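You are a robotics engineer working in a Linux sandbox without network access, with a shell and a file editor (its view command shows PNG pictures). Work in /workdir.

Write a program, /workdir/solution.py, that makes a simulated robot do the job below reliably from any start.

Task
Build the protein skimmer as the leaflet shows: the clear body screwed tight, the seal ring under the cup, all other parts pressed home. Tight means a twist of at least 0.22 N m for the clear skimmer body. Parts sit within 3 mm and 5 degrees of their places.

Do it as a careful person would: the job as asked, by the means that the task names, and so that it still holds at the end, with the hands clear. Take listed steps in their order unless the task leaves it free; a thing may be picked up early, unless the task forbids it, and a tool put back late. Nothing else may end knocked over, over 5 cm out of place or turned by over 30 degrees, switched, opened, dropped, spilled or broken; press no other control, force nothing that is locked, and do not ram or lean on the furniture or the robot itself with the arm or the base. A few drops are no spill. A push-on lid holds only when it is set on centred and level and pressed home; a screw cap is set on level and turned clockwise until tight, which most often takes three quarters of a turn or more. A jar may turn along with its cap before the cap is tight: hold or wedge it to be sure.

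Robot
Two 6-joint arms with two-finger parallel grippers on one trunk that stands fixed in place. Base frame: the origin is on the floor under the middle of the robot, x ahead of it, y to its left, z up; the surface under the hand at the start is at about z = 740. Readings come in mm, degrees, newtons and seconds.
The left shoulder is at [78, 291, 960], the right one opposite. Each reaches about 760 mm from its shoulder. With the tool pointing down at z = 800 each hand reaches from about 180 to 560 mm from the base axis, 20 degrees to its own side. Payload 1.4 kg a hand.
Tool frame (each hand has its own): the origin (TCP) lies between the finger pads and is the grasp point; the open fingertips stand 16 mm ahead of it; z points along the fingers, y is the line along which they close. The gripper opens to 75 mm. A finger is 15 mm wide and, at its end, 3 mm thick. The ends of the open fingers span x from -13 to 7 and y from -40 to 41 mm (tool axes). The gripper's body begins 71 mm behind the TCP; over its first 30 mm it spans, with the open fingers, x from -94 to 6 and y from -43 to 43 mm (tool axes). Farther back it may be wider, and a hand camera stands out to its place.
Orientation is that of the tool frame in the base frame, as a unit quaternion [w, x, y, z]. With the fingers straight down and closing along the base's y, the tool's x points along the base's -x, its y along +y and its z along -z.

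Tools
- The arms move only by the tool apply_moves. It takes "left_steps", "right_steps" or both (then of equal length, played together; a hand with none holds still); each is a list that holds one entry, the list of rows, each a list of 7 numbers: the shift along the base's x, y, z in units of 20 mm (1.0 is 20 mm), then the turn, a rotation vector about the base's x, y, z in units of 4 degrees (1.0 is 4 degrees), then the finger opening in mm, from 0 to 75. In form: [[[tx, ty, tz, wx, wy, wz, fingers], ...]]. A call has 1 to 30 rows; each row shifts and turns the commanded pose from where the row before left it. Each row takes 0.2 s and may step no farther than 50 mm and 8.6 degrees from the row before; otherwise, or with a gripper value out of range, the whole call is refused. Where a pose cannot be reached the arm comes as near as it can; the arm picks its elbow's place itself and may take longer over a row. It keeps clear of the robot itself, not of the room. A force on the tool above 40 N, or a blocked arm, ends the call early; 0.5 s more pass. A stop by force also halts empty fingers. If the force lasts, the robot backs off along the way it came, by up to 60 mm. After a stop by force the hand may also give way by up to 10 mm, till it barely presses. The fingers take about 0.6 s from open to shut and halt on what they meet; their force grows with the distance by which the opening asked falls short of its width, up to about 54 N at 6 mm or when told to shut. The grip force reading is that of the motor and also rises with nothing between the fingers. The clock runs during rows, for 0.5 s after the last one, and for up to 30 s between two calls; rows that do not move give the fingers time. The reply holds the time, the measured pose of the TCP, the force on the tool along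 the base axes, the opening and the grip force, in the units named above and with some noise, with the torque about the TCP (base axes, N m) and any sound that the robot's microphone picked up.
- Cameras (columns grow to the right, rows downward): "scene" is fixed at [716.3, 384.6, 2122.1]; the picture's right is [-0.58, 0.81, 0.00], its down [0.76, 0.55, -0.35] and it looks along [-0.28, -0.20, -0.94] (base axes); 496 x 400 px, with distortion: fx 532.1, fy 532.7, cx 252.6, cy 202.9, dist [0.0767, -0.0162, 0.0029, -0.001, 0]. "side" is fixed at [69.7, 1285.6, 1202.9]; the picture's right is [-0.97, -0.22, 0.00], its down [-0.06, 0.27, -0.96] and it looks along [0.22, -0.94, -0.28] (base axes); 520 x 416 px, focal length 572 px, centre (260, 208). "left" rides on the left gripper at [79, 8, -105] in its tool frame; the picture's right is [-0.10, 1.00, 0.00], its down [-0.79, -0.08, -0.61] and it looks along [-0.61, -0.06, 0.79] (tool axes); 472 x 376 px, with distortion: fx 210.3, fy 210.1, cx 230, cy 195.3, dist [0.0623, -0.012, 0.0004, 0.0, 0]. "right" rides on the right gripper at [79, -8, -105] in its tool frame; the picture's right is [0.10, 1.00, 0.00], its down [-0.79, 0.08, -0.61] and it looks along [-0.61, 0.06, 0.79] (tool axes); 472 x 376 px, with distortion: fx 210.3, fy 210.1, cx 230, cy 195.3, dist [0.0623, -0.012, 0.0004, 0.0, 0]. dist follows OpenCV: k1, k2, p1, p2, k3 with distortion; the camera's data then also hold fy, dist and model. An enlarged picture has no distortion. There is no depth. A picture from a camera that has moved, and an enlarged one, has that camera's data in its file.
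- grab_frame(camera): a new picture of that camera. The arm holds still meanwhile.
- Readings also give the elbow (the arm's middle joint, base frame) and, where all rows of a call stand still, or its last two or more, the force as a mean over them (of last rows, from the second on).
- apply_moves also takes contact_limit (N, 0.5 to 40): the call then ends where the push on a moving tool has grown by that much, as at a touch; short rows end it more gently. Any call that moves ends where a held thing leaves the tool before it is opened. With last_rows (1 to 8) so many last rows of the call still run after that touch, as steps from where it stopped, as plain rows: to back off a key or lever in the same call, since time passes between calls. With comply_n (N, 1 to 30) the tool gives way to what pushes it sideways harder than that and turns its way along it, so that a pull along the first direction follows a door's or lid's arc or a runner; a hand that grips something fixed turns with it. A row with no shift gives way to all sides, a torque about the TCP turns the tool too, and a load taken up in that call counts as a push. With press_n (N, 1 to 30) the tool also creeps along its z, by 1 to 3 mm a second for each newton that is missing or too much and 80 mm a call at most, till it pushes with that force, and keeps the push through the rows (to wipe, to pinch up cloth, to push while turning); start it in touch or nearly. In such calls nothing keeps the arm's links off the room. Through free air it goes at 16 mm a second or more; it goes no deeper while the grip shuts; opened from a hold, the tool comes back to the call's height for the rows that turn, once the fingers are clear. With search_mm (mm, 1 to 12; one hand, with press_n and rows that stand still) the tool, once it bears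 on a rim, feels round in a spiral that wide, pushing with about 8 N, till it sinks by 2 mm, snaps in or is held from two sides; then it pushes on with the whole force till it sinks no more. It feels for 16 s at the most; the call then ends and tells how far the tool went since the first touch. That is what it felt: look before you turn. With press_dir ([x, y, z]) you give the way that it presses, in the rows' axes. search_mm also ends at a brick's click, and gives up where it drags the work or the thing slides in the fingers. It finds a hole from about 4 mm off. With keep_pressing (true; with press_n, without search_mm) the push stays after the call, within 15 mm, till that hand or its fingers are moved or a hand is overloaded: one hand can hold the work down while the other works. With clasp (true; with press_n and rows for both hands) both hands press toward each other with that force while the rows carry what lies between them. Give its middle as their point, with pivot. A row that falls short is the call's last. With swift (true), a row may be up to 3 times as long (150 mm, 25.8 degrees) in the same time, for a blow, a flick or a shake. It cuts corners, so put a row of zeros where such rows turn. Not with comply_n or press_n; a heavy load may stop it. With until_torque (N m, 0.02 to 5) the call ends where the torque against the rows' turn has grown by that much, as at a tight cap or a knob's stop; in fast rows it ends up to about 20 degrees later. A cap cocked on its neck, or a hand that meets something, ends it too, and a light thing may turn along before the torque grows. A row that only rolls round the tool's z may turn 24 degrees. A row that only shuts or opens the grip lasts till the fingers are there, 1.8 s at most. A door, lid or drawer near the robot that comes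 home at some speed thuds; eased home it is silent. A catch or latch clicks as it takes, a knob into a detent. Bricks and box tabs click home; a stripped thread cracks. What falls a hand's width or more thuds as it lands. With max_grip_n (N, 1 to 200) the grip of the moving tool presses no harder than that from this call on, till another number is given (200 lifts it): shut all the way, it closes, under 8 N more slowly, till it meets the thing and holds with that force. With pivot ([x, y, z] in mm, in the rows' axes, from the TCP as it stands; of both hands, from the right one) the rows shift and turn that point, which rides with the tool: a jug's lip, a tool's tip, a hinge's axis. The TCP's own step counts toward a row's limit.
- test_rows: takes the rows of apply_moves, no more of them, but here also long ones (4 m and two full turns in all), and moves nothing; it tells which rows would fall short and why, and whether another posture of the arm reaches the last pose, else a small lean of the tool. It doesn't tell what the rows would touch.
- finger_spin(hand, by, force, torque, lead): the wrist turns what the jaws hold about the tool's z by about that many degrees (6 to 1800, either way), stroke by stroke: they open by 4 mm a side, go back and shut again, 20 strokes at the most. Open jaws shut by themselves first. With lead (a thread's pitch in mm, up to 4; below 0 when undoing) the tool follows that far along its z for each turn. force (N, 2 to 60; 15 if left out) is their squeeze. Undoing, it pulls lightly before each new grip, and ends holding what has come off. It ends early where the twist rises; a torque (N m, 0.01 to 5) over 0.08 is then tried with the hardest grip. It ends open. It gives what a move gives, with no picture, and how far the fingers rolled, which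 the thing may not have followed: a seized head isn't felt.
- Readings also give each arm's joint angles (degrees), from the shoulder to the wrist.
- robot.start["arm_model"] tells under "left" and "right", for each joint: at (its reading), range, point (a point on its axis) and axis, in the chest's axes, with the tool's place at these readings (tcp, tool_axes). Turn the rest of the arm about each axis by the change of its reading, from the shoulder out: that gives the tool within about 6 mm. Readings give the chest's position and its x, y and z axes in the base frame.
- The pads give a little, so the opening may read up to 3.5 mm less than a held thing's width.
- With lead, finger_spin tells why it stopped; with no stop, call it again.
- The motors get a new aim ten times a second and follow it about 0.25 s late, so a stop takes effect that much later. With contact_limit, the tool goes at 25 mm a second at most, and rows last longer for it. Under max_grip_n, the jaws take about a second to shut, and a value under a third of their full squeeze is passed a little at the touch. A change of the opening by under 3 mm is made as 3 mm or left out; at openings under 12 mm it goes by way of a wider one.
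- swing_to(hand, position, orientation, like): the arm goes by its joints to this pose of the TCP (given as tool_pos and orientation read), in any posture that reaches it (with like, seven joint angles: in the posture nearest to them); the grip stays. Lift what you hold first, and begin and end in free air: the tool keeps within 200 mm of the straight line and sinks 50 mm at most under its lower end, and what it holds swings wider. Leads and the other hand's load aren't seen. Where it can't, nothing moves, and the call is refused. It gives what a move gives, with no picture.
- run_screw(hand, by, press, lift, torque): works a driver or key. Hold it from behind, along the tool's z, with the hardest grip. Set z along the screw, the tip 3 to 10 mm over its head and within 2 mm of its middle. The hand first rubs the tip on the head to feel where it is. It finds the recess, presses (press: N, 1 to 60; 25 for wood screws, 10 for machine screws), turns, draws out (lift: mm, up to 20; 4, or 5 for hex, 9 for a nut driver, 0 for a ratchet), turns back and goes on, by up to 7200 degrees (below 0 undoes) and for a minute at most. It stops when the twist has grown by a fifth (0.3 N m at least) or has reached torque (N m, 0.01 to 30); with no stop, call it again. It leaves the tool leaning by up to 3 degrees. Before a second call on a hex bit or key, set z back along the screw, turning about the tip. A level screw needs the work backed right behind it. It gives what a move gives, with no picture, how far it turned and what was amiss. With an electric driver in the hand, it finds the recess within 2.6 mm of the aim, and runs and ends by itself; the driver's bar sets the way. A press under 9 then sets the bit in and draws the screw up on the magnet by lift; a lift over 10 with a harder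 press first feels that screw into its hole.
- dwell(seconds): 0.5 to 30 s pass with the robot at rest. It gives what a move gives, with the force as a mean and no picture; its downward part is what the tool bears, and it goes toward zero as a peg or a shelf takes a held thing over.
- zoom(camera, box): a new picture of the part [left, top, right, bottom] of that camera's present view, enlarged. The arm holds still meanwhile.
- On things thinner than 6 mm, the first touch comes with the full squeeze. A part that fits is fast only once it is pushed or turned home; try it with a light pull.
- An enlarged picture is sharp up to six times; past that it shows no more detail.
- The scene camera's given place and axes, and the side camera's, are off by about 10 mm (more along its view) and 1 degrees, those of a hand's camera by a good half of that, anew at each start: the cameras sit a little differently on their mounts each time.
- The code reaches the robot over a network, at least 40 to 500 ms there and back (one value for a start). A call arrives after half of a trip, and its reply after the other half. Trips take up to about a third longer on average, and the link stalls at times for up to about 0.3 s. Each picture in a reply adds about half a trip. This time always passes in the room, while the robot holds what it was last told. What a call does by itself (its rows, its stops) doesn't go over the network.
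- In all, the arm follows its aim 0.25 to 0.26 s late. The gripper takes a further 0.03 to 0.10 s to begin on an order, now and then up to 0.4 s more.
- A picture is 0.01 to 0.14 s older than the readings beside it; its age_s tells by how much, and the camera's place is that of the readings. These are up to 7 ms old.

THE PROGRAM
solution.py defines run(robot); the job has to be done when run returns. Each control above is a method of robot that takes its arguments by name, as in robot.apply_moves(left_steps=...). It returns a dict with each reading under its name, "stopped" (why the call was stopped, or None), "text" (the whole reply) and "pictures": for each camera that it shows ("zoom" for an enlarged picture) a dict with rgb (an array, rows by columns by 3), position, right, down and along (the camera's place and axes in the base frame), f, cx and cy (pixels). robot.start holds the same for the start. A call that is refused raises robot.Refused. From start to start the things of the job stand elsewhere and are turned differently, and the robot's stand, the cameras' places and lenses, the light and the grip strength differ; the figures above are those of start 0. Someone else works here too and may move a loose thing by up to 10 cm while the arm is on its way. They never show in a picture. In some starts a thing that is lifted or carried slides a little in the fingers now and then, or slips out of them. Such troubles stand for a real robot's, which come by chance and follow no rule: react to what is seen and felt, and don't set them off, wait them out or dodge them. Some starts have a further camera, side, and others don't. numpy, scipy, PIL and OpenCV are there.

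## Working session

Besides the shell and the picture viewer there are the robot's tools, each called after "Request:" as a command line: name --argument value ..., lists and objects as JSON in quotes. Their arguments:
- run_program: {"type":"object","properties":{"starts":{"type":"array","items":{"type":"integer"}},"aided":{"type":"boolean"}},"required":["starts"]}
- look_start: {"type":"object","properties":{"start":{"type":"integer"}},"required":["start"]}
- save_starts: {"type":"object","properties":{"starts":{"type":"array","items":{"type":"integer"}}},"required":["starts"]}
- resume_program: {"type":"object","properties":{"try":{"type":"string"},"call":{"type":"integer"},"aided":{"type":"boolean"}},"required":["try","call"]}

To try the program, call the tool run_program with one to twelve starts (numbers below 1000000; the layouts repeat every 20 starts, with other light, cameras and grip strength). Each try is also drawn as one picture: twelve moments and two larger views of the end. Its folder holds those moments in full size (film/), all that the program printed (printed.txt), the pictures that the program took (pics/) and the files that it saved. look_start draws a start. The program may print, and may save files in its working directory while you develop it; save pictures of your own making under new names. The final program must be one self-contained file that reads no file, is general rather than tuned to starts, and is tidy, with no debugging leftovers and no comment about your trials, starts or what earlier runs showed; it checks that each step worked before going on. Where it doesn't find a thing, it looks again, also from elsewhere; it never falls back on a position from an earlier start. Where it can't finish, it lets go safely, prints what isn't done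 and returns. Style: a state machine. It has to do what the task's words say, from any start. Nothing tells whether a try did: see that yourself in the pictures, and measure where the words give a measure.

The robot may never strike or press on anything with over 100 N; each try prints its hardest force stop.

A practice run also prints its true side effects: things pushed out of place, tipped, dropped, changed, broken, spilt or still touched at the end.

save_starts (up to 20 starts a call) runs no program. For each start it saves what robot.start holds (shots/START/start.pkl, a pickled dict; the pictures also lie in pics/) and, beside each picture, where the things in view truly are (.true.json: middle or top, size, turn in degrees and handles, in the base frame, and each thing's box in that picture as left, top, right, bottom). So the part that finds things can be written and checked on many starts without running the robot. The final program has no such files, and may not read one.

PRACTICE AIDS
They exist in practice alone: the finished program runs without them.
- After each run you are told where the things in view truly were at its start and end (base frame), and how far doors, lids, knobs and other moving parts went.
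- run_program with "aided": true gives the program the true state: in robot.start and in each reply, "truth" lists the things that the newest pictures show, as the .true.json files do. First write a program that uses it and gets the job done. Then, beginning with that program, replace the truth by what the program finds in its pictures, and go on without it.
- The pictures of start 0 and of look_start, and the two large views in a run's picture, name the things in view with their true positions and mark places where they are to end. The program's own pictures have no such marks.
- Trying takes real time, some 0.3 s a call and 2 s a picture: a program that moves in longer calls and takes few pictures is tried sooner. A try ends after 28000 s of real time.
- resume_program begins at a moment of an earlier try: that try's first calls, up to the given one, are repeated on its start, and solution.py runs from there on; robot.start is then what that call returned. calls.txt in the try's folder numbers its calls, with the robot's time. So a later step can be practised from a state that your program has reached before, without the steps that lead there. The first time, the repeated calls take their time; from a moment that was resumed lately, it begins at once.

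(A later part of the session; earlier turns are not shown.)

Request:
run_program --starts '[4]'

```text
start 4: the program ran to its end; ended at 41 s after 41 calls; force stops 0; side effects: none; picture: runs/003_start4/film.png
truly, at the start (base frame, mm): skimmer base middle [433.0, -98.0, 773.0], turned 140.0 degrees; black seal ring middle [568.0, -265.0, 761.0], turned -86.0 degrees; red bubble plate middle [357.0, 70.0, 750.0], turned 113.0 degrees; clear skimmer body middle [495.0, 140.0, 773.0], turned -146.0 degrees; collection cup middle [610.0, -559.0, 771.0], turned 111.0 degrees; red cup lid middle [616.0, -19.0, 753.0], turned 91.0 degrees; grey drain pipe middle [546.0, 332.0, 797.0], turned -74.0 degrees; red level knob middle [377.0, 150.0, 754.0], turned 29.0 degrees; blue air tube middle [573.0, -347.0, 800.0], turned -86.0 degrees; white air muffler middle [374.0, -437.0, 753.0], turned -169.0 degrees
truly, at the end (base frame, mm): skimmer base middle [433.0, -98.0, 773.0], turned 140.0 degrees; black seal ring middle [568.0, -265.0, 761.0], turned -86.0 degrees; red bubble plate middle [357.0, 70.0, 750.0], turned 113.0 degrees; clear skimmer body middle [495.0, 140.0, 773.0], turned -146.0 degrees; collection cup middle [610.0, -559.0, 771.0], turned 111.0 degrees; red cup lid middle [616.0, -19.0, 753.0], turned 91.0 degrees; grey drain pipe middle [546.0, 332.0, 797.0], turned -74.0 degrees; red level knob middle [377.0, 150.0, 754.0], turned 29.0 degrees; blue air tube middle [573.0, -347.0, 800.0], turned -86.0 degrees; white air muffler middle [374.0, -437.0, 753.0], turned -169.0 degrees
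ht_orientation: [-0.001, -0.002, 1.0, -0.006]
right_ft_force: [0.0, 0.1, 0.3]
right_mean force: [0.31, 0.09, -0.1]
right_ft_torque: [-0.01, -0.01, 0.02]
right_width: 75.0
right_grasp_force: 0.1
right_joint angles: [-45.0, 3.4, 0.0, 92.6, 83.6, 90.6, -45.2]
right_elbow: [85.2, -325.2, 1224.0]
chest position: [-0.0, -0.1, 960.1]
chest axes: [[1.0, 0.0, 0.0], [0.0, 1.0, 0.0], [0.0, 0.0, 1.0]]
0.2071223258972168 {'stopped': None, 'text': 'left hand would fall short: row 1 (row 1: joint 4 at its end (1 is at the shoulder); short by 276.0 mm and 0.0 degrees; no clear posture reaches the last pose from here)', 'left hand would fall short': 'row 1 (row 1: joint 4 at its end (1 is at the shoulder); short by 276.0 mm and 0.0 degrees; no clear posture reaches the last pose from here)', 'pictures': {}}
0.6522767543792725 taken dict_keys(['stopped', 'text', 'taken', 'pictures'])
0.6769587993621826 2.37 times; it has an f, cx and cy of its own dict_keys(['stopped', 'text', '2.37 times; it has an f, cx and cy of its own', 'pictures'])
0.8304827213287354 time_s: 35.9
left_tool_pos: [399.4, 301.2, 943.7]
left_orientation: [-0.007, 0.003, 1.0, 0.0]
left_ft_force: [1.2, 0.6, -0.7]
left_ft_torque: [0.0, -0.06, -0.05]
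left_width: 75.0
left_grasp_force: 0.1
left_joint angles: [-0.1, 25.8, 0.0, 81.2, 73.8, 90.0, -0.4]
left_elbow: [195.1, 300.0, 1198.1]
right_tool_pos: [218.0, -504.5, 1017.3]
right_orientation: [-0.001, -0.002, 1.0, -0.006]
right_ft_force: [0.7, 0.3, 0.1]
right_ft_torque: [-0.03, -0.01, 0.0]
right_width: 75.0
right_grasp_force: 0.1
right_joint angles: [-45.0, 3.4, 0.0, 92.6, 83.6, 90.6, -45.2]
right_elbow: [85.2, -325.2, 1224.0]
chest position: [-0.0, -0.1, 960.1]
chest axes: [[1.0, 0.0, 0.0], [0.0, 1.0, 0.0], [0.0, 0.0, 1.0]] dict_keys(['stopped', 'text', 'time_s', 'left_tool_pos', 'left_orientation', 'left_ft_force', 'left_ft_torque', 'left_width', 'left_grasp_force', 'left_joint angles', 'left_elbow', 'right_tool_pos', 'right_orientation', 'right_ft_force', 'right_ft_torque', 'right_width', 'right_grasp_force', 'right_joint angles', 'right_elbow', 'chest position', 'chest axes', 'pictures'])
0.83 37.3 [399.3, 300.3, 943.6] [-0.008, 0.004, 1.0, 0.0] [0.0, 25.8, 0.0, 81.2, 73.8, 90.0, -0.4] [1.3, 0.1, -1.3] None []
1.2 39.2 [399.4, 300.4, 943.8] [-0.007, 0.002, 1.0, 0.0] [-0.1, 25.8, 0.0, 81.2, 73.8, 90.0, -0.3] [0.5, -0.2, -0.8] None []
1.33 40.9 [399.5, 300.4, 943.9] [-0.007, 0.003, 1.0, 0.0] [-0.1, 25.8, 0.0, 81.2, 73.8, 90.0, -0.3] [0.8, -0.4, -1.5] None []
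```

```bash
cd /workdir; d=$(ls -d runs/* | tail -1); cat $d/printed.txt | cut -c1-400; ls $d/pics | wc -l; head -5 $d/calls.txt
```

```text
[294.1, 410.7, 968.6]
0.53 0.8 [294.1, 410.7, 968.6] [-0.002, -0.002, 1.0, 0.005] [-21.4, 6.0, 0.0, 100.9, 73.1, 90.7, -21.2] [-0.2, 1.3, 0.1] None []
time_s: 0.8
left_tool_pos: [294.1, 410.7, 968.6]
left_orientation: [-0.002, -0.002, 1.0, 0.005]
left_ft_force: [-0.2, 1.3, 0.1]
left_mean force: [-0.05, -0.05, -0.18]
left_ft_torque: [0.05, -0.01, -0.01]
left_width: 75.0
left_grasp_force: 0.1
left_joint angles: [-21.4, 6.0, 0.0, 100.9, 73.1, 90.7, -21.2]
left_elbow: [103.9, 317.0, 1222.9]
right_tool_pos: [218.1, -504.4, 1017.3]
right_orientation: [-0.001, -0.002, 1.0, -0.006]
right_ft_force: [0.5, -0.4, -0.4]
right_mean force: [0.03, 0.13, -0.33]
right_ft_torque: [0.0, 0.02, 0.0]
right_width: 75.0
right_grasp_force: 0.1
right_joint angles: [-44.9, 3.4, 0.0, 92.6, 83.6, 90.6, -45.2]
right_elbow: [85.2, -325.2, 1224.0]
left joints allow a turn about the tool's z of: [100.0, -150.0]
chest position: [-0.0, -0.1, 960.1]
chest axes: [[1.0, 0.0, 0.0], [0.0, 1.0, 0.0], [0.0, 0.0, 1.0]]
<class 'dict'> {}
1.05 2.6 [391.9, 410.8, 969.9] [0.001, -0.001, 1.0, 0.005] [-16.2, 26.8, 0.0, 73.6, 79.3, 90.6, -16.1] [-4.8, -0.4, -2.4] None []
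0.75 3.9 [392.1, 410.8, 969.9] [0.001, -0.001, 1.0, 0.005] [-16.2, 26.8, 0.0, 73.6, 79.3, 90.6, -16.1] [-4.5, -0.6, -2.0] None []
0.95 5.5 [395.6, 412.1, 893.0] [0.004, -0.001, 1.0, 0.006] [-16.2, 28.8, 0.0, 88.2, 62.4, 90.6, -16.1] [0.3, -0.1, 1.5] None []
1.11 6.8 [395.5, 412.0, 893.0] [0.004, -0.001, 1.0, 0.006] [-16.2, 28.8, 0.0, 88.1, 62.4, 90.6, -16.1] [0.2, -0.5, 1.7] None []
0.55 7.7 [395.3, 411.9, 893.2] [0.003, -0.001, 1.0, 0.006] [-16.2, 28.8, 0.0, 88.1, 62.5, 90.6, -16.1] [0.7, 0.6, 0.3] None []
0.58 8.6 [393.9, 411.7, 893.4] [0.001, -0.001, 1.0, 0.005] [-16.2, 28.8, 0.0, 88.1, 62.8, 90.6, -16.1] [-2.7, -0.7, -1.0] None []
0.65 9.6 [392.6, 410.9, 894.0] [-0.002, -0.001, 1.0, 0.004] [-16.2, 28.8, 0.0, 88.1, 63.2, 90.6, -16.1] [-2.5, -1.2, -0.2] None []
0.63 10.5 [392.9, 411.5, 895.8] [-0.002, -0.001, 1.0, 0.004] [-16.2, 28.8, 0.0, 87.7, 63.6, 90.6, -16.1] [-2.4, -0.4, -2.4] None []
0.91 11.4 [392.7, 411.1, 897.2] [-0.003, -0.001, 1.0, 0.004] [-16.2, 28.8, 0.0, 87.3, 64.0, 90.6, -16.1] [-2.0, -1.4, -2.3] None []
0.66 12.3 [393.5, 411.1, 898.9] [-0.003, -0.001, 1.0, 0.004] [-16.2, 28.8, 0.0, 86.9, 64.4, 90.6, -16.1] [-2.0, -0.4, -1.2] None []
0.66 13.3 [393.1, 411.7, 899.1] [-0.004, -0.002, 1.0, 0.004] [-16.3, 28.8, 0.0, 86.8, 64.5, 90.6, -16.1] [-3.0, -1.3, -0.2] None []
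0.65 14.2 [393.7, 413.0, 900.2] [-0.002, -0.003, 1.0, 0.005] [-16.4, 28.8, 0.0, 86.6, 64.6, 90.6, -16.2] [-2.2, -0.8, -1.0] None []
0.64 15.2 [393.8, 414.3, 900.7] [-0.001, -0.002, 1.0, 0.005] [-16.6, 28.8, 0.0, 86.4, 64.7, 90.6, -16.4] [-1.4, -1.1, -0.2] None []
0.63 16.1 [394.1, 416.5, 901.5] [0.0, -0.002, 1.0, 0.005] [-16.9, 28.9, 0.0, 86.2, 64.8, 90.6, -16.7] [-2.0, -2.2, -0.1] None []
0.89 17.0 [393.3, 418.5, 901.9] [0.0, -0.002, 1.0, 0.005] [-17.2, 28.8, 0.0, 86.2, 64.8, 90.6, -16.9] [-2.7, -1.9, -1.2] None []
0.66 17.9 [393.8, 420.6, 902.4] [0.001, -0.002, 1.0, 0.006] [-17.5, 28.9, 0.0, 85.8, 64.9, 90.6, -17.2] [-4.1, -2.1, -1.0] None []
0.62 18.9 [394.0, 420.2, 902.4] [0.002, -0.002, 1.0, 0.006] [-17.4, 28.9, 0.0, 85.9, 64.9, 90.6, -17.2] [-1.9, -0.8, 0.0] None []
0.64 19.8 [394.4, 419.0, 902.5] [0.001, -0.001, 1.0, 0.006] [-17.2, 28.9, 0.0, 85.9, 64.9, 90.6, -17.1] [-1.3, -1.0, 0.1] None []
0.63 20.7 [394.6, 418.5, 902.5] [0.002, -0.001, 1.0, 0.006] [-17.1, 28.9, 0.0, 85.9, 64.9, 90.6, -17.0] [-1.5, 0.8, 0.7] None []
0.64 21.6 [395.2, 415.9, 902.3] [0.002, -0.001, 1.0, 0.006] [-16.8, 28.9, 0.0, 85.9, 64.8, 90.6, -16.7] [0.9, 0.5, 1.0] None []
0.85 22.6 [395.4, 413.7, 902.1] [0.001, -0.001, 1.0, 0.005] [-16.4, 28.9, 0.0, 86.0, 64.8, 90.6, -16.4] [0.3, 1.1, -0.1] None []
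0.59 23.5 [394.9, 412.1, 901.4] [-0.001, -0.001, 1.0, 0.005] [-16.3, 28.9, 0.0, 86.2, 64.8, 90.6, -16.2] [1.3, 1.1, 0.4] None []
0.59 24.4 [392.6, 412.1, 899.6] [-0.004, -0.001, 1.0, 0.004] [-16.3, 28.9, 0.0, 86.8, 64.7, 90.6, -16.2] [3.4, 1.0, -0.1] None []
0.66 25.4 [389.5, 411.2, 897.0] [-0.009, -0.001, 1.0, 0.003] [-16.3, 28.8, 0.0, 87.5, 64.6, 90.6, -16.2] [3.3, 1.2, 0.1] None []
0.65 26.3 [387.7, 410.6, 896.8] [-0.009, -0.002, 1.0, 0.003] [-16.4, 28.4, 0.0, 88.2, 64.3, 90.6, -16.2] [0.8, 0.6, -1.0] None []
0.59 27.2 [386.8, 410.5, 897.0] [-0.007, -0.002, 1.0, 0.004] [-16.4, 28.0, 0.0, 88.6, 64.0, 90.6, -16.2] [2.9, 2.4, 0.6] None []
1.0 28.1 [384.7, 409.8, 897.4] [-0.008, -0.002, 1.0, 0.003] [-16.4, 27.6, 0.0, 89.3, 63.9, 90.6, -16.2] [5.9, 1.9, 1.1] None []
0.69 29.1 [382.4, 409.9, 897.3] [-0.008, -0.003, 1.0, 0.003] [-16.5, 27.1, 0.0, 90.0, 63.7, 90.6, -16.2] [3.7, 0.9, 0.1] None []
0.64 30.0 [382.2, 411.0, 897.3] [-0.007, -0.002, 1.0, 0.009] [-16.4, 26.9, 0.0, 90.3, 63.3, 91.2, -16.2] [2.9, 1.1, 0.8] None []
0.69 30.9 [381.1, 410.8, 897.5] [-0.005, -0.002, 1.0, 0.017] [-16.0, 26.3, 0.0, 91.1, 62.7, 92.0, -15.9] [5.9, 1.5, -0.5] None []
0.66 31.8 [381.6, 411.4, 897.8] [-0.006, 0.0, 1.0, 0.026] [-15.6, 26.2, 0.0, 91.2, 62.4, 93.0, -15.6] [4.7, 0.9, 0.7] None []
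0.67 32.8 [381.7, 411.1, 898.1] [-0.008, 0.0, 0.999, 0.034] [-15.1, 26.2, 0.0, 91.2, 62.4, 94.0, -15.2] [2.4, 0.2, 0.4] None []
0.9950156211853027 time_s: 34.0
left_tool_pos: [381.7, 411.1, 898.1]
left_orientation: [-0.008, 0.0, 0.999, 0.034]
left_ft_force: [2.5, 1.6, 0.3]
left_mean force: [2.25, 0.82, -0.21]
left_ft_torque: [-0.06, -0.01, 0.0]
left_width: 75.0
left_grasp_force: 0.0
left_joint angles: [-15.1, 26.2, 0.0, 91.2, 62.4, 94.0, -15.2]
left_elbow: [192.1, 336.1, 1197.1]
right_tool_pos: [218.0, -504.4, 1017.3]
right_orientation: [-0.001, -0.002, 1.0, -0.006]
right_ft_force: [0.0, 0.1, 0.3]
right_mean force: [0.31, 0.09, -0.1]
right_ft_torque: [-0.01, -0.01, 0.02]
right_width: 75.0
right_grasp_force: 0.1
right_joint angles: [-45.0, 3.4, 0.0, 92.6, 83.6, 90.6, -45.2]
right_elbow: [85.2, -325.2, 1224.0]
chest position: [-0.0, -0.1, 960.1]
chest axes: [[1.0, 0.0, 0.0], [0.0, 1.0, 0.0], [0.0, 0.0, 1.0]]
0.2071223258972168 {'stopped': None, 'text': 'left hand would fall short: row 1 (row 1: joint 4 at its end (1 is at the shoulder); short by 276.0 mm and 0.0 degrees; no clear posture reaches the last pose from here)', 'left hand would fall short': 'row 1 (row 1: joint 4 at its end (1 is at the shoulder); short by 276.0 mm and 0.0 degrees; no clear posture reaches the last pose from here)', 'pictur
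0.6522767543792725 taken dict_keys(['stopped', 'text', 'taken', 'pictures'])
0.6769587993621826 2.37 times; it has an f, cx and cy of its own dict_keys(['stopped', 'text', '2.37 times; it has an f, cx and cy of its own', 'pictures'])
0.8304827213287354 time_s: 35.9
left_tool_pos: [399.4, 301.2, 943.7]
left_orientation: [-0.007, 0.003, 1.0, 0.0]
left_ft_force: [1.2, 0.6, -0.7]
left_ft_torque: [0.0, -0.06, -0.05]
left_width: 75.0
left_grasp_force: 0.1
left_joint angles: [-0.1, 25.8, 0.0, 81.2, 73.8, 90.0, -0.4]
left_elbow: [195.1, 300.0, 1198.1]
right_tool_pos: [218.0, -504.5, 1017.3]
right_orientation: [-0.001, -0.002, 1.0, -0.006]
right_ft_force: [0.7, 0.3, 0.1]
right_ft_torque: [-0.03, -0.01, 0.0]
right_width: 75.0
right_grasp_force: 0.1
right_joint angles: [-45.0, 3.4, 0.0, 92.6, 83.6, 90.6, -45.2]
right_elbow: [85.2, -325.2, 1224.0]
chest position: [-0.0, -0.1, 960.1]
chest axes: [[1.0, 0.0, 0.0], [0.0, 1.0, 0.0], [0.0, 0.0, 1.0]] dict_keys(['stopped', 'text', 'time_s', 'left_tool_pos', 'left_orientation', 'left_ft_force', 'left_ft_torque', 'left_width', 'left_grasp_force', 'left_joint angles', 'left_elbow', 'right_tool_pos', 'right_orientation', 'right_ft_force', 'right_ft_torque', 'right_width', 'right_grasp_force', 'right_joint angles', 'right_elbow', 'chest
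0.83 37.3 [399.3, 300.3, 943.6] [-0.008, 0.004, 1.0, 0.0] [0.0, 25.8, 0.0, 81.2, 73.8, 90.0, -0.4] [1.3, 0.1, -1.3] None []
1.2 39.2 [399.4, 300.4, 943.8] [-0.007, 0.002, 1.0, 0.0] [-0.1, 25.8, 0.0, 81.2, 73.8, 90.0, -0.3] [0.5, -0.2, -0.8] None []
1.33 40.9 [399.5, 300.4, 943.9] [-0.007, 0.003, 1.0, 0.0] [-0.1, 25.8, 0.0, 81.2, 73.8, 90.0, -0.3] [0.8, -0.4, -1.5] None []
12
1 0.8 s apply_moves
2 2.6 s apply_moves
3 3.9 s apply_moves
4 5.5 s apply_moves
5 6.8 s apply_moves
```

```bash
cd /workdir; cat > tmp/fk.py <<'E'
import pickle, numpy as np
from scipy.spatial.transform import Rotation as Ro
np.set_printoptions(precision=3,suppress=True,linewidth=150)
for s in range(0,20,3):
    d=pickle.load(open(f'shots/{s}/start.pkl','rb'))
    for h in ['left','right']:
        m=d['arm_model'][h]
        # bring to reference posture
        ref=np.array([0,0,0,90,90,90,0.])
        T=np.eye(4); out=[]
        for i in range(7):
            if i==2: continue
            p=np.array(m['point'][i]); a=np.array(m['axis'][i]); a/=np.linalg.norm(a)
            out.append(np.r_[T[:3,:3]@p+T[:3,3],T[:3,:3]@a])
            R=Ro.from_rotvec(a*np.radians(ref[i]-m['at'][i])).as_matrix()
            S=np.eye(4); S[:3,:3]=R; S[:3,3]=p-R@p
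            T=T@S
        if s in (0,9): print(h); print(np.array(out))
        print(s,h,T[:3,:3]@m['tcp']+T[:3,3], (T[:3,:3]@np.array(m['tool_axes']).T).T.ravel())
        # camera in tool frame
        q=d[h+'_orientation']; R=Ro.from_quat([*q[1:],q[0]]).as_matrix(); p=d['pictures'][h]
        print('   cam',R.T@(p['position']-d[h+'_tool_pos']),R.T@p['right'],R.T@p['down'],R.T@p['along'],p['f'],p['fy'],p['cx'],p['cy'],p['dist'])
E
python3 tmp/fk.py
```

```text
left
[[ 60.    300.    -40.9     0.      0.     -1.   ]
 [ 79.99  300.015   0.      0.      1.      0.   ]
 [ 79.985 300.007 264.017   0.      1.      0.   ]
 [324.939 299.948 324.038   0.      1.     -0.   ]
 [364.502 300.023 249.985   1.     -0.      0.   ]
 [324.967 299.937 214.737  -0.     -0.      1.   ]]
0 left [281.028 300.029  83.713] [-1. -0. -0. -0.  1.  0.  0.  0. -1.]
   cam [  79.191    7.501 -105.207] [-0.099  0.995 -0.001] [-0.787 -0.078 -0.612] [-0.609 -0.06   0.791] 210.3 210.1 230.0 195.3 [ 0.062 -0.012  0.     0.     0.   ]
right
[[  60.    -300.     -40.9      0.       0.       1.   ]
 [  80.011 -299.969    0.       0.       1.       0.   ]
 [  80.006 -299.978  263.975    0.       1.       0.   ]
 [ 324.997 -300.044  323.97     0.       1.      -0.   ]
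 [ 364.525 -300.056  249.994   -1.       0.      -0.   ]
 [ 325.    -299.978  214.67     0.      -0.      -1.   ]]
0 right [ 281.06  -300.048   83.749] [-1.  0. -0.  0.  1. -0.  0. -0. -1.]
   cam [  79.512   -7.49  -104.804] [ 0.096  0.995 -0.001] [-0.787  0.075 -0.613] [-0.61   0.059  0.79 ] 210.3 210.1 230.0 195.3 [ 0.062 -0.012  0.     0.     0.   ]
3 left [281.    300.007  83.74 ] [-1.  0. -0.  0.  1. -0.  0. -0. -1.]
   cam [  79.327    8.011 -104.992] [-0.098  0.995  0.002] [-0.786 -0.076 -0.614] [-0.611 -0.062  0.789] 210.3 210.1 230.0 195.3 [ 0.062 -0.012  0.     0.     0.   ]
3 right [ 280.913 -300.001   83.671] [-1. -0.  0.  0.  1.  0. -0.  0. -1.]
   cam [  79.27    -7.638 -105.16 ] [0.099 0.995 0.001] [-0.786  0.078 -0.613] [-0.61  0.06  0.79] 210.3 210.1 230.0 195.3 [ 0.062 -0.012  0.     0.     0.   ]
6 left [281.022 299.959  83.763] [-1. -0. -0. -0.  1. -0.  0. -0. -1.]
   cam [  79.507    7.657 -105.331] [-0.099  0.995  0.   ] [-0.787 -0.078 -0.613] [-0.61  -0.061  0.79 ] 210.3 210.1 230.0 195.3 [ 0.062 -0.012  0.     0.     0.   ]
6 right [ 280.984 -300.037   83.658] [-1. -0.  0. -0.  1.  0. -0.  0. -1.]
   cam [  79.497   -7.623 -105.258] [0.098 0.995 0.   ] [-0.787  0.077 -0.612] [-0.609  0.06   0.791] 210.3 210.1 230.0 195.3 [ 0.062 -0.012  0.     0.     0.   ]
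left
[[ 60.    300.    -40.9     0.      0.     -1.   ]
 [ 79.982 299.927   0.     -0.      1.      0.   ]
 [ 80.037 299.954 263.982  -0.      1.     -0.   ]
 [324.962 299.96  324.034  -0.      1.     -0.   ]
 [364.502 300.061 250.006   1.      0.      0.   ]
 [325.01  300.066 214.734  -0.     -0.      1.   ]]
9 left [280.983 299.989  83.71 ] [-1. -0. -0. -0.  1.  0.  0.  0. -1.]
   cam [  79.32     7.492 -105.044] [-0.097  0.995 -0.   ] [-0.787 -0.077 -0.613] [-0.61  -0.059  0.79 ] 210.3 210.1 230.0 195.3 [ 0.062 -0.012  0.     0.     0.   ]
right
[[  60.    -300.     -40.9      0.       0.       1.   ]
 [  79.982 -300.      -0.      -0.       1.       0.   ]
 [  79.97  -300.003  263.961   -0.       1.       0.   ]
 [ 325.02  -299.934  324.029   -0.       1.       0.   ]
 [ 364.488 -299.994  250.029   -1.      -0.       0.   ]
 [ 324.947 -299.994  214.728   -0.       0.      -1.   ]]
9 right [ 280.968 -299.996   83.715] [-1. -0.  0. -0.  1.  0. -0.  0. -1.]
   cam [  79.682   -7.57  -105.207] [0.098 0.995 0.001] [-0.786  0.078 -0.614] [-0.611  0.059  0.79 ] 210.3 210.1 230.0 195.3 [ 0.062 -0.012  0.     0.     0.   ]
12 left [281.011 300.033  83.7  ] [-1.  0. -0. -0.  1. -0.  0. -0. -1.]
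   cam [  79.821    7.558 -105.145] [-0.097  0.995  0.   ] [-0.787 -0.077 -0.612] [-0.609 -0.06   0.791] 210.3 210.1 230.0 195.3 [ 0.062 -0.012  0.     0.     0.   ]
12 right [ 281.003 -299.961   83.746] [-1.  0.  0.  0.  1.  0. -0.  0. -1.]
   cam [  79.272   -7.678 -105.017] [0.097 0.995 0.   ] [-0.787  0.077 -0.611] [-0.609  0.059  0.791] 210.3 210.1 230.0 195.3 [ 0.062 -0.012  0.     0.     0.   ]
15 left [280.993 300.018  83.729] [-1. -0. -0. -0.  1. -0.  0. -0. -1.]
   cam [  80.26     7.538 -104.62 ] [-0.097  0.995 -0.001] [-0.787 -0.077 -0.612] [-0.609 -0.058  0.791] 210.3 210.1 230.0 195.3 [ 0.062 -0.012  0.     0.     0.   ]
15 right [ 280.991 -300.037   83.73 ] [-1. -0. -0. -0.  1. -0.  0. -0. -1.]
   cam [  79.632   -7.441 -105.064] [ 0.097  0.995 -0.001] [-0.787  0.076 -0.612] [-0.609  0.06   0.791] 210.3 210.1 230.0 195.3 [ 0.062 -0.012  0.     0.     0.   ]
18 left [280.946 299.968  83.705] [-1.  0.  0.  0.  1.  0. -0.  0. -1.]
   cam [  79.72     7.351 -104.914] [-0.097  0.995 -0.   ] [-0.786 -0.077 -0.613] [-0.61 -0.06  0.79] 210.3 210.1 230.0 195.3 [ 0.062 -0.012  0.     0.     0.   ]
18 right [ 280.98  -299.978   83.68 ] [-1.  0. -0.  0.  1. -0.  0. -0. -1.]
   cam [  79.3     -7.659 -105.165] [ 0.098  0.995 -0.   ] [-0.787  0.077 -0.613] [-0.61  0.06  0.79] 210.3 210.1 230.0 195.3 [ 0.062 -0.012  0.     0.     0.   ]
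```

```bash
mkdir -p /workdir/src /workdir/exp; cd /workdir; cat > src/a_geom.py <<'E'
import math

import cv2
import numpy as np
from scipy import ndimage
from scipy.spatial.transform import Rotation

# ------------------------------------------------------------------ geometry
# Lengths are in mm, angles in radians, poses are 4 x 4 matrices.

DEG = math.pi / 180
TABLE = 740.0
EX, EY, EZ = np.eye(3)


def vec(*values):
    return np.array(values, float)


def norm(v):
    return float(np.linalg.norm(v))


def unit(v):
    v = np.asarray(v, float)
    return v / np.maximum(np.linalg.norm(v, axis=-1, keepdims=True), 1e-12)


def cross(a, b):
    a, b = np.asarray(a, float), np.asarray(b, float)
    return np.stack([a[..., 1] * b[..., 2] - a[..., 2] * b[..., 1],
                     a[..., 2] * b[..., 0] - a[..., 0] * b[..., 2],
                     a[..., 0] * b[..., 1] - a[..., 1] * b[..., 0]], -1)


def wrap(angle):
    return (angle + math.pi) % (2 * math.pi) - math.pi


def heading(angle):
    return vec(math.cos(angle), math.sin(angle), 0)


def azimuth(v):
    return math.atan2(v[1], v[0])


def angle_between(a, b):
    return math.atan2(norm(cross(a, b)), float(np.dot(a, b)))


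def rot(rotvec):
    return cv2.Rodrigues(np.asarray(rotvec, float))[0]


def rotvec(R):
    return Rotation.from_matrix(R[:3, :3]).as_rotvec()


def turn_onto(a, b):
    """The shortest rotation that takes direction a to direction b."""
    return rot(unit(cross(a, b)) * angle_between(a, b))


def pose(p=(0, 0, 0), R=None):
    T = np.eye(4)
    T[:3, 3] = p
    if R is not None:
        T[:3, :3] = R
    return T


def inv(T):
    return pose(-T[:3, :3].T @ T[:3, 3], T[:3, :3].T)


def at(T, points):
    return np.asarray(points, float) @ T[:3, :3].T + T[:3, 3]


def shifted(T, shift):
    return pose(T[:3, 3] + shift, T[:3, :3])


def turned(T, R, about):
    return pose(about + R @ (T[:3, 3] - about), R @ T[:3, :3])


def standing(x, y, z=TABLE, yaw=0.0):
    return pose((x, y, z), rot(EZ * yaw))


def along_axis(p, axis):
    return pose(p, turn_onto(EZ, unit(axis)))


def blend(A, B, s):
    return pose(A[:3, 3] + s * (B[:3, 3] - A[:3, 3]),
                rot(s * rotvec(B[:3, :3] @ A[:3, :3].T)) @ A[:3, :3])


def gap(A, B):
    """Distance and angle between two poses."""
    return norm(A[:3, 3] - B[:3, 3]), norm(rotvec(B[:3, :3] @ A[:3, :3].T))


def tool_axes(facing, lean):
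    """Tool axes with level jaws, the fingers leaning from straight down toward `facing`."""
    return rot(EZ * facing) @ rot(EY * (math.pi - lean))


# ------------------------------------------------------------------ kinematics
# Joints: shoulder yaw, three pitches, wrist yaw, roll.

SHOULDER = {"left": vec(60, 300, 960), "right": vec(60, -300, 960)}
SHOULDER_OUT, UPPER_ARM, FOREARM, WRIST_LINK = 20.0, 264.0, (245.0, 60.0), 74.0
WRIST_IN_TOOL = vec(-44, 0, -166.3)
JOINT_LOW = vec(-140, -88, 2, -88, -88, -118) * DEG
JOINT_HIGH = vec(140, 118, 175, 88, 88, 118) * DEG


def chain(side, q):
    """The tool's pose, a point on each joint's axis, and these axes."""
    R1 = rot(EZ * q[0])
    R2 = R1 @ rot(EY * q[1])
    R3 = R1 @ rot(EY * (q[1] + q[2] - math.pi / 2))
    R4 = R1 @ rot(EY * (q[1] + q[2] + q[3] - math.pi))
    R5 = R4 @ rot(EX * q[4])
    R6 = R5 @ rot(-EZ * q[5]) @ np.diag([-1.0, 1.0, -1.0])
    p2 = SHOULDER[side] + R1[:, 0] * SHOULDER_OUT
    p3 = p2 + R2[:, 2] * UPPER_ARM
    p4 = p3 + R3 @ vec(FOREARM[0], 0, FOREARM[1])
    wrist = p4 - R4[:, 2] * WRIST_LINK
    points = np.array([SHOULDER[side], p2, p3, p4, wrist, wrist])
    axes = np.array([EZ, R1[:, 1], R1[:, 1], R1[:, 1], R4[:, 0], R6[:, 2]])
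    return pose(wrist - R6 @ WRIST_IN_TOOL, R6), points, axes


def forward(side, q):
    return chain(side, q)[0]


def jacobian(side, q):
    """Shift (rows 0 to 2) and turn (rows 3 to 5) of the tool for each joint."""
    T, points, axes = chain(side, q)
    return np.vstack([cross(axes, T[:3, 3] - points).T, axes.T])


def joints(side, T):
    """Joint angles for a tool pose, without regard to their limits; None beyond the arm's length."""
    w = at(T, WRIST_IN_TOOL) - SHOULDER[side]
    yaw = azimuth(w)
    R = rot(-EZ * yaw) @ T[:3, :3]
    swing = math.asin(max(-1.0, min(1.0, R[1, 2])))
    pitch = math.atan2(-R[0, 2], -R[2, 2])
    x = rot(-EX * swing) @ rot(-EY * pitch) @ R[:, 0]
    roll = math.atan2(x[1], -x[0])
    out = math.hypot(w[0], w[1]) - SHOULDER_OUT + WRIST_LINK * math.sin(pitch)
    up = w[2] + WRIST_LINK * math.cos(pitch)
    fore = math.hypot(*FOREARM)
    c = (out * out + up * up - UPPER_ARM ** 2 - fore ** 2) / (2 * UPPER_ARM * fore)
    if abs(c) > 1:
        return None
    bend = math.acos(c)
    q1 = math.atan2(out, up) - math.atan2(fore * math.sin(bend), UPPER_ARM + fore * c)
    q2 = bend + math.atan2(FOREARM[1], FOREARM[0])
    return vec(yaw, q1, q2, pitch + math.pi - q1 - q2, swing, roll)


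def joint_room(q):
    """How far the nearest joint is from its limit, or the elbow from being stretched."""
    if q is None:
        return -math.pi
    return float(min((q - JOINT_LOW).min(), (JOINT_HIGH - q).min(), (q[2] - 24 * DEG) / 2))
E
cat > exp/common.py <<'E'
import pickle, time
np.set_printoptions(precision=2,suppress=True,linewidth=170)
def read_pose(r,side):
    w,x,y,z=r[side+'_orientation']
    return pose(r[side+'_tool_pos'],Rotation.from_quat([x,y,z,w]).as_matrix())
class Sim:
    def __init__(s,robot):
        s.robot=robot; s.r=robot.start; s.log=[]
        s.cmd={h:read_pose(s.r,h) for h in ('left','right')}
        s.w={h:75 for h in s.cmd}
        s.truth={t['name']:t for t in robot.start.get('truth',[])}
    def T(s,h): return read_pose(s.r,h)
    def rows(s,h,poses,w=None,**k):
        if w is not None: s.w[h]=w
        rows=[]; c=s.cmd[h]
        for P in poses:
            rows.append([*((P[:3,3]-c[:3,3])/20),*(rotvec(P[:3,:3]@c[:3,:3].T)/DEG/4),s.w[h]]); c=P
        rows=[[float(x) for x in r] for r in rows]
        for i in range(0,len(rows),30):
            s.r=s.robot.apply_moves(**{h+'_steps':[rows[i:i+30]]},**k)
            if s.r['stopped']: print('STOP',s.r['stopped']); break
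        s.cmd[h]=c
        return s.r
    def line(s,h,T,step=25,w=None,**k):
        d,a=gap(s.cmd[h],T); n=max(1,int(math.ceil(max(d/step,a/DEG/7))))
        return s.rows(h,[blend(s.cmd[h],T,(i+1)/n) for i in range(n)],w,**k)
    def jmove(s,h,T,w=None,**k):
        q0=joints(h,s.cmd[h]); q1=joints(h,T)
        n=1
        while True:
            ps=[forward(h,q0+(q1-q0)*i/n) for i in range(n+1)]
            if all(gap(a,b)[0]<40 and gap(a,b)[1]<8*DEG for a,b in zip(ps,ps[1:])): break
            n+=1
        return s.rows(h,ps[1:],w,**k)
    def shot(s,cam,box=None,tag=''):
        r=s.robot.grab_frame(camera=cam) if box is None else s.robot.zoom(camera=cam,box=[int(round(b)) for b in box])
        p=dict(r['pictures'][cam if box is None else 'zoom'])
        p.update(cam=cam,tag=tag,reading={k:v for k,v in s.r.items() if k not in('pictures','text')},cmd={h:c.copy() for h,c in s.cmd.items()},truth=r.get('truth'))
        s.log.append(p); return p
    def save(s): pickle.dump(s.log,open('log.pkl','wb'))
E
cat > build.sh <<'E'
#!/bin/bash
# usage: build.sh file... -> solution.py
cd /workdir; for f in "$@"; do cat $f; echo; echo; done | sed -e :a -e '/^\n*$/{$d;N;ba' -e '}' > solution.py; python3 -c "import ast;ast.parse(open('/workdir/solution.py').read())"
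E
chmod +x build.sh
cat > exp/e1.py <<'E'
def run(robot):
    s=Sim(robot)
    b=s.truth['skimmer base']; c=vec(*b['centre'])
    for h in ('right','left'):
        home=s.cmd[h].copy()
        f0=azimuth(c-SHOULDER[h])
        rng=np.random.default_rng(1)
        n=0
        while n<16:
            facing=f0+rng.uniform(-100,100)*DEG; lean=rng.uniform(-10,50)*DEG
            R=tool_axes(facing,lean)@rot(EX*rng.uniform(-12,12)*DEG)
            d=rng.uniform(190,260)
            look=R@vec(-0.61,0,0.79); look=unit(look+R@vec(0.79,0,0.61)*0.35)
            campos=c-look*d
            T=pose(campos-R@vec(79,0,-105),R)
            if T[2,3]<865 or campos[2]<850 or joint_room(joints(h,T))<4*DEG: continue
            n+=1
            s.jmove(h,T)
            print(h,joints(h,s.T(h))/DEG,(joints(h,s.T(h))-joints(h,T))/DEG,s.r[h+'_joint angles'],s.r[h+'_ft_force'])
            s.shot(h,tag='full')
            s.shot(h,[100,20,360,228],tag='zoom')
        s.line(h,shifted(s.cmd[h],EZ*20))
        s.jmove(h,home)
    s.save()
E
./build.sh src/a_geom.py exp/common.py exp/e1.py; python3 - <<'E'
exec(open('/workdir/src/a_geom.py').read()); exec(open('/workdir/exp/common.py').read())
d=pickle.load(open('/workdir/shots/4/start.pkl','rb'))
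for h in ('left','right'):
    T=read_pose(d,h); q=joints(h,T); print(q/DEG,d[h+'_joint angles'],gap(forward(h,q),T))
rng=np.random.default_rng(0)
for i in range(5):
    q=vec(10,20,90,20,0,0)*DEG+rng.uniform(-60,60,6)*DEG; print(joints('left',forward('left',q))-q)
E
```

```text
[ 21.39   5.99 100.92  73.1    0.62  21.16] [-21.4, 6.0, 0.0, 100.9, 73.1, 90.6, -21.2] (1.2710574864626038e-13, 9.309786720724027e-17)
[-45.     3.37  92.65  83.57  -0.57 -45.23] [-45.0, 3.4, 0.0, 92.6, 83.6, 90.6, -45.2] (1.6077746776921858e-13, 2.0572090143812136e-16)
[ 0.   -0.    0.    6.28  0.   -0.  ]
[ 0.  0. -0.  0.  0.  0.]
[ 0.  0. -0.  0.  0. -0.]
[ 0. -0.  0. -0.  0. -0.]
[ 0. -0.  0. -0.  0.  0.]
```

Request:
run_program --starts '[4]' --aided true

```text
start 4: the program ran to its end; ended at 115 s after 100 calls; force stops 0; side effects: none; picture: runs/004_start4/film.png
truly, at the start (base frame, mm): skimmer base middle [433.0, -98.0, 773.0], turned 140.0 degrees; black seal ring middle [568.0, -265.0, 761.0], turned -86.0 degrees; red bubble plate middle [357.0, 70.0, 750.0], turned 113.0 degrees; clear skimmer body middle [495.0, 140.0, 773.0], turned -146.0 degrees; collection cup middle [610.0, -559.0, 771.0], turned 111.0 degrees; red cup lid middle [616.0, -19.0, 753.0], turned 91.0 degrees; grey drain pipe middle [546.0, 332.0, 797.0], turned -74.0 degrees; red level knob middle [377.0, 150.0, 754.0], turned 29.0 degrees; blue air tube middle [573.0, -347.0, 800.0], turned -86.0 degrees; white air muffler middle [374.0, -437.0, 753.0], turned -169.0 degrees
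truly, at the end (base frame, mm): skimmer base middle [425.0, -178.0, 773.0], turned 140.0 degrees; black seal ring middle [568.0, -265.0, 761.0], turned -86.0 degrees; red bubble plate middle [357.0, 70.0, 750.0], turned 113.0 degrees; clear skimmer body middle [495.0, 140.0, 773.0], turned -146.0 degrees; collection cup middle [610.0, -559.0, 771.0], turned 111.0 degrees; red cup lid middle [616.0, -19.0, 753.0], turned 91.0 degrees; grey drain pipe middle [546.0, 332.0, 797.0], turned -74.0 degrees; red level knob middle [377.0, 150.0, 754.0], turned 29.0 degrees; blue air tube middle [573.0, -347.0, 800.0], turned -86.0 degrees; white air muffler middle [374.0, -437.0, 753.0], turned -169.0 degrees
1.28   4.25 133.84   8.28 -25.07  42.54] [-0.29  0.59 -0.38  0.24  0.46 -0.25] [41.3, 4.2, 0.0, 133.9, 8.3, 115.1, 42.6] [3.0, 2.5, -0.4]
left [-47.04  58.78  41.42  68.41 -10.87  70.72] [ 0.05 -0.25 -0.36  0.38  0.44 -0.24] [47.0, 58.9, 0.0, 41.3, 68.5, 79.0, -70.7] [-6.5, 6.9, -1.4]
left [-53.48  26.77  99.39  21.18  15.46 -25.65] [ 0.09  0.91 -0.59  0.62 -0.21  0.11] [53.5, 26.8, 0.0, 99.4, 21.2, 105.4, 25.6] [4.8, -4.6, -1.0]
left [-57.02  22.77 113.43   4.37  23.06 -32.75] [ 0.28  0.75 -0.54  0.64 -0.61  0.33] [57.0, 22.8, 0.0, 113.3, 4.5, 113.1, 32.8] [1.8, -3.8, -0.2]
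left [-44.43  49.66  54.34  57.5   -0.29 -27.11] [-0.13 -0.68  0.44 -0.16  0.13 -0.07] [44.4, 49.8, 0.0, 54.1, 57.7, 89.7, 27.1] [-6.3, 6.2, -1.6]
left [-50.77  26.77 101.67  15.98   7.88  -4.73] [ 0.02  1.08 -1.04  1.02 -0.14 -0.58] [50.8, 26.7, 0.0, 101.7, 15.9, 97.9, 4.7] [2.8, -3.6, -0.2]
left [-38.07  26.9  104.02  13.86 -22.52  38.9 ] [-0.46  0.2  -0.15  0.26  0.79 -0.38] [38.1, 26.9, 0.0, 104.1, 13.8, 67.6, -38.8] [0.6, -1.9, -0.3]
left [-45.86  55.51  39.69  72.56  -9.22  61.21] [ 0.13 -0.5   0.05  0.17 -0.15 -0.37] [45.9, 55.6, 0.0, 39.6, 72.7, 80.8, -61.3] [-6.6, 8.1, -2.6]
left [-54.14  49.62  58.48  58.9   23.43 -72.27] [ 0.17  1.01 -0.3   0.3  -0.21  0.32] [54.1, 49.5, 0.0, 58.6, 58.8, 113.4, 72.3] [1.1, -0.4, -0.5]
left [-49.07  29.25  98.9   16.7    5.62  -8.4 ] [-0.24  0.99 -0.77  0.74  0.42 -0.36] [49.1, 29.2, 0.0, 99.0, 16.6, 95.7, 8.4] [-0.4, -3.1, -0.5]
left [-52.12  60.48  35.08  76.41   0.49  85.13] [ 0.17 -1.11  1.15 -0.66  0.38 -0.22] [52.1, 60.5, 0.0, 35.1, 76.4, 90.5, -85.1] [3.1, -3.2, 0.8]
left [-47.61  52.91  50.23  64.93  -8.04  74.24] [-0.24  0.42  0.37 -0.29  0.65  0.31] [47.6, 52.8, 0.0, 50.3, 64.9, 81.9, -74.2] [0.0, -2.1, 0.3]
left [-55.07  60.03  39.08  73.73   5.2   87.91] [ 0.07 -1.    0.91 -0.44 -0.12 -0.45] [55.1, 60.2, 0.0, 38.8, 73.9, 95.2, -87.9] [-6.0, 9.1, -1.6]
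left [-41.81  57.61  44.21  65.32 -17.87  48.14] [-0.18  1.31 -0.67  0.76  0.43  0.37] [41.8, 57.6, 0.0, 44.2, 65.3, 72.1, -48.2] [-4.1, 3.5, -1.8]
left [-39.32  52.72  55.31  54.21 -19.39  22.39] [-0.16  0.79  0.11 -0.05  0.3   0.41] [39.3, 52.8, 0.0, 55.2, 54.3, 70.6, -22.3] [-1.2, 1.4, -0.5]
left [-46.82  48.18  60.75  50.48  -0.25   1.37] [ 0.19  0.97 -0.41  0.19 -0.37  0.39] [46.8, 48.1, 0.0, 60.9, 50.4, 89.8, -1.4] [5.9, -4.5, 0.6]
left [-33.46  39.8   77.19  44.35 -31.68  63.33] [-0.22  0.96 -0.54  0.37  0.49 -0.22] [33.5, 39.7, 0.0, 77.3, 44.2, 58.4, -63.3] [2.4, -2.3, -0.2]
```

```bash
cd /workdir; sed -i 's/pitch + math.pi - q1 - q2, swing/wrap(pitch + math.pi - q1 - q2), swing/' src/a_geom.py; python3 - <<'E'
import pickle,cv2,numpy as np
L=pickle.load(open('runs/004_start4/log.pkl','rb'))
for p in L[::2][:8]: print(p['reading']['time_s'],p['reading']['right_tool_pos'],[t['centre'] for t in p['truth'] if t['name']=='skimmer base'])
ims=[p['rgb'] for p in L[1::2]]
print(ims[0].shape)
cv2.imwrite('tmp/a.png',np.vstack([np.hstack(ims[i*4:i*4+4]) for i in (0,1,4)])[:,:,::-1])
E
```

```text
3.9 [415.6, -81.9, 876.4] [[433.0, -98.0, 773.0]]
6.2 [416.9, -99.0, 861.8] [[425.0, -178.0, 773.0]]
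10.8 [430.6, -119.3, 914.7] [[425.0, -178.0, 773.0]]
13.4 [378.9, -159.9, 879.8] [[425.0, -178.0, 773.0]]
16.1 [436.8, -142.1, 892.4] [[425.0, -178.0, 773.0]]
21.5 [380.3, -39.1, 875.4] [[425.0, -178.0, 773.0]]
26.9 [448.0, -105.5, 893.5] [[425.0, -178.0, 773.0]]
29.9 [374.5, -173.3, 864.5] [[425.0, -178.0, 773.0]]
(376, 472, 3)
```

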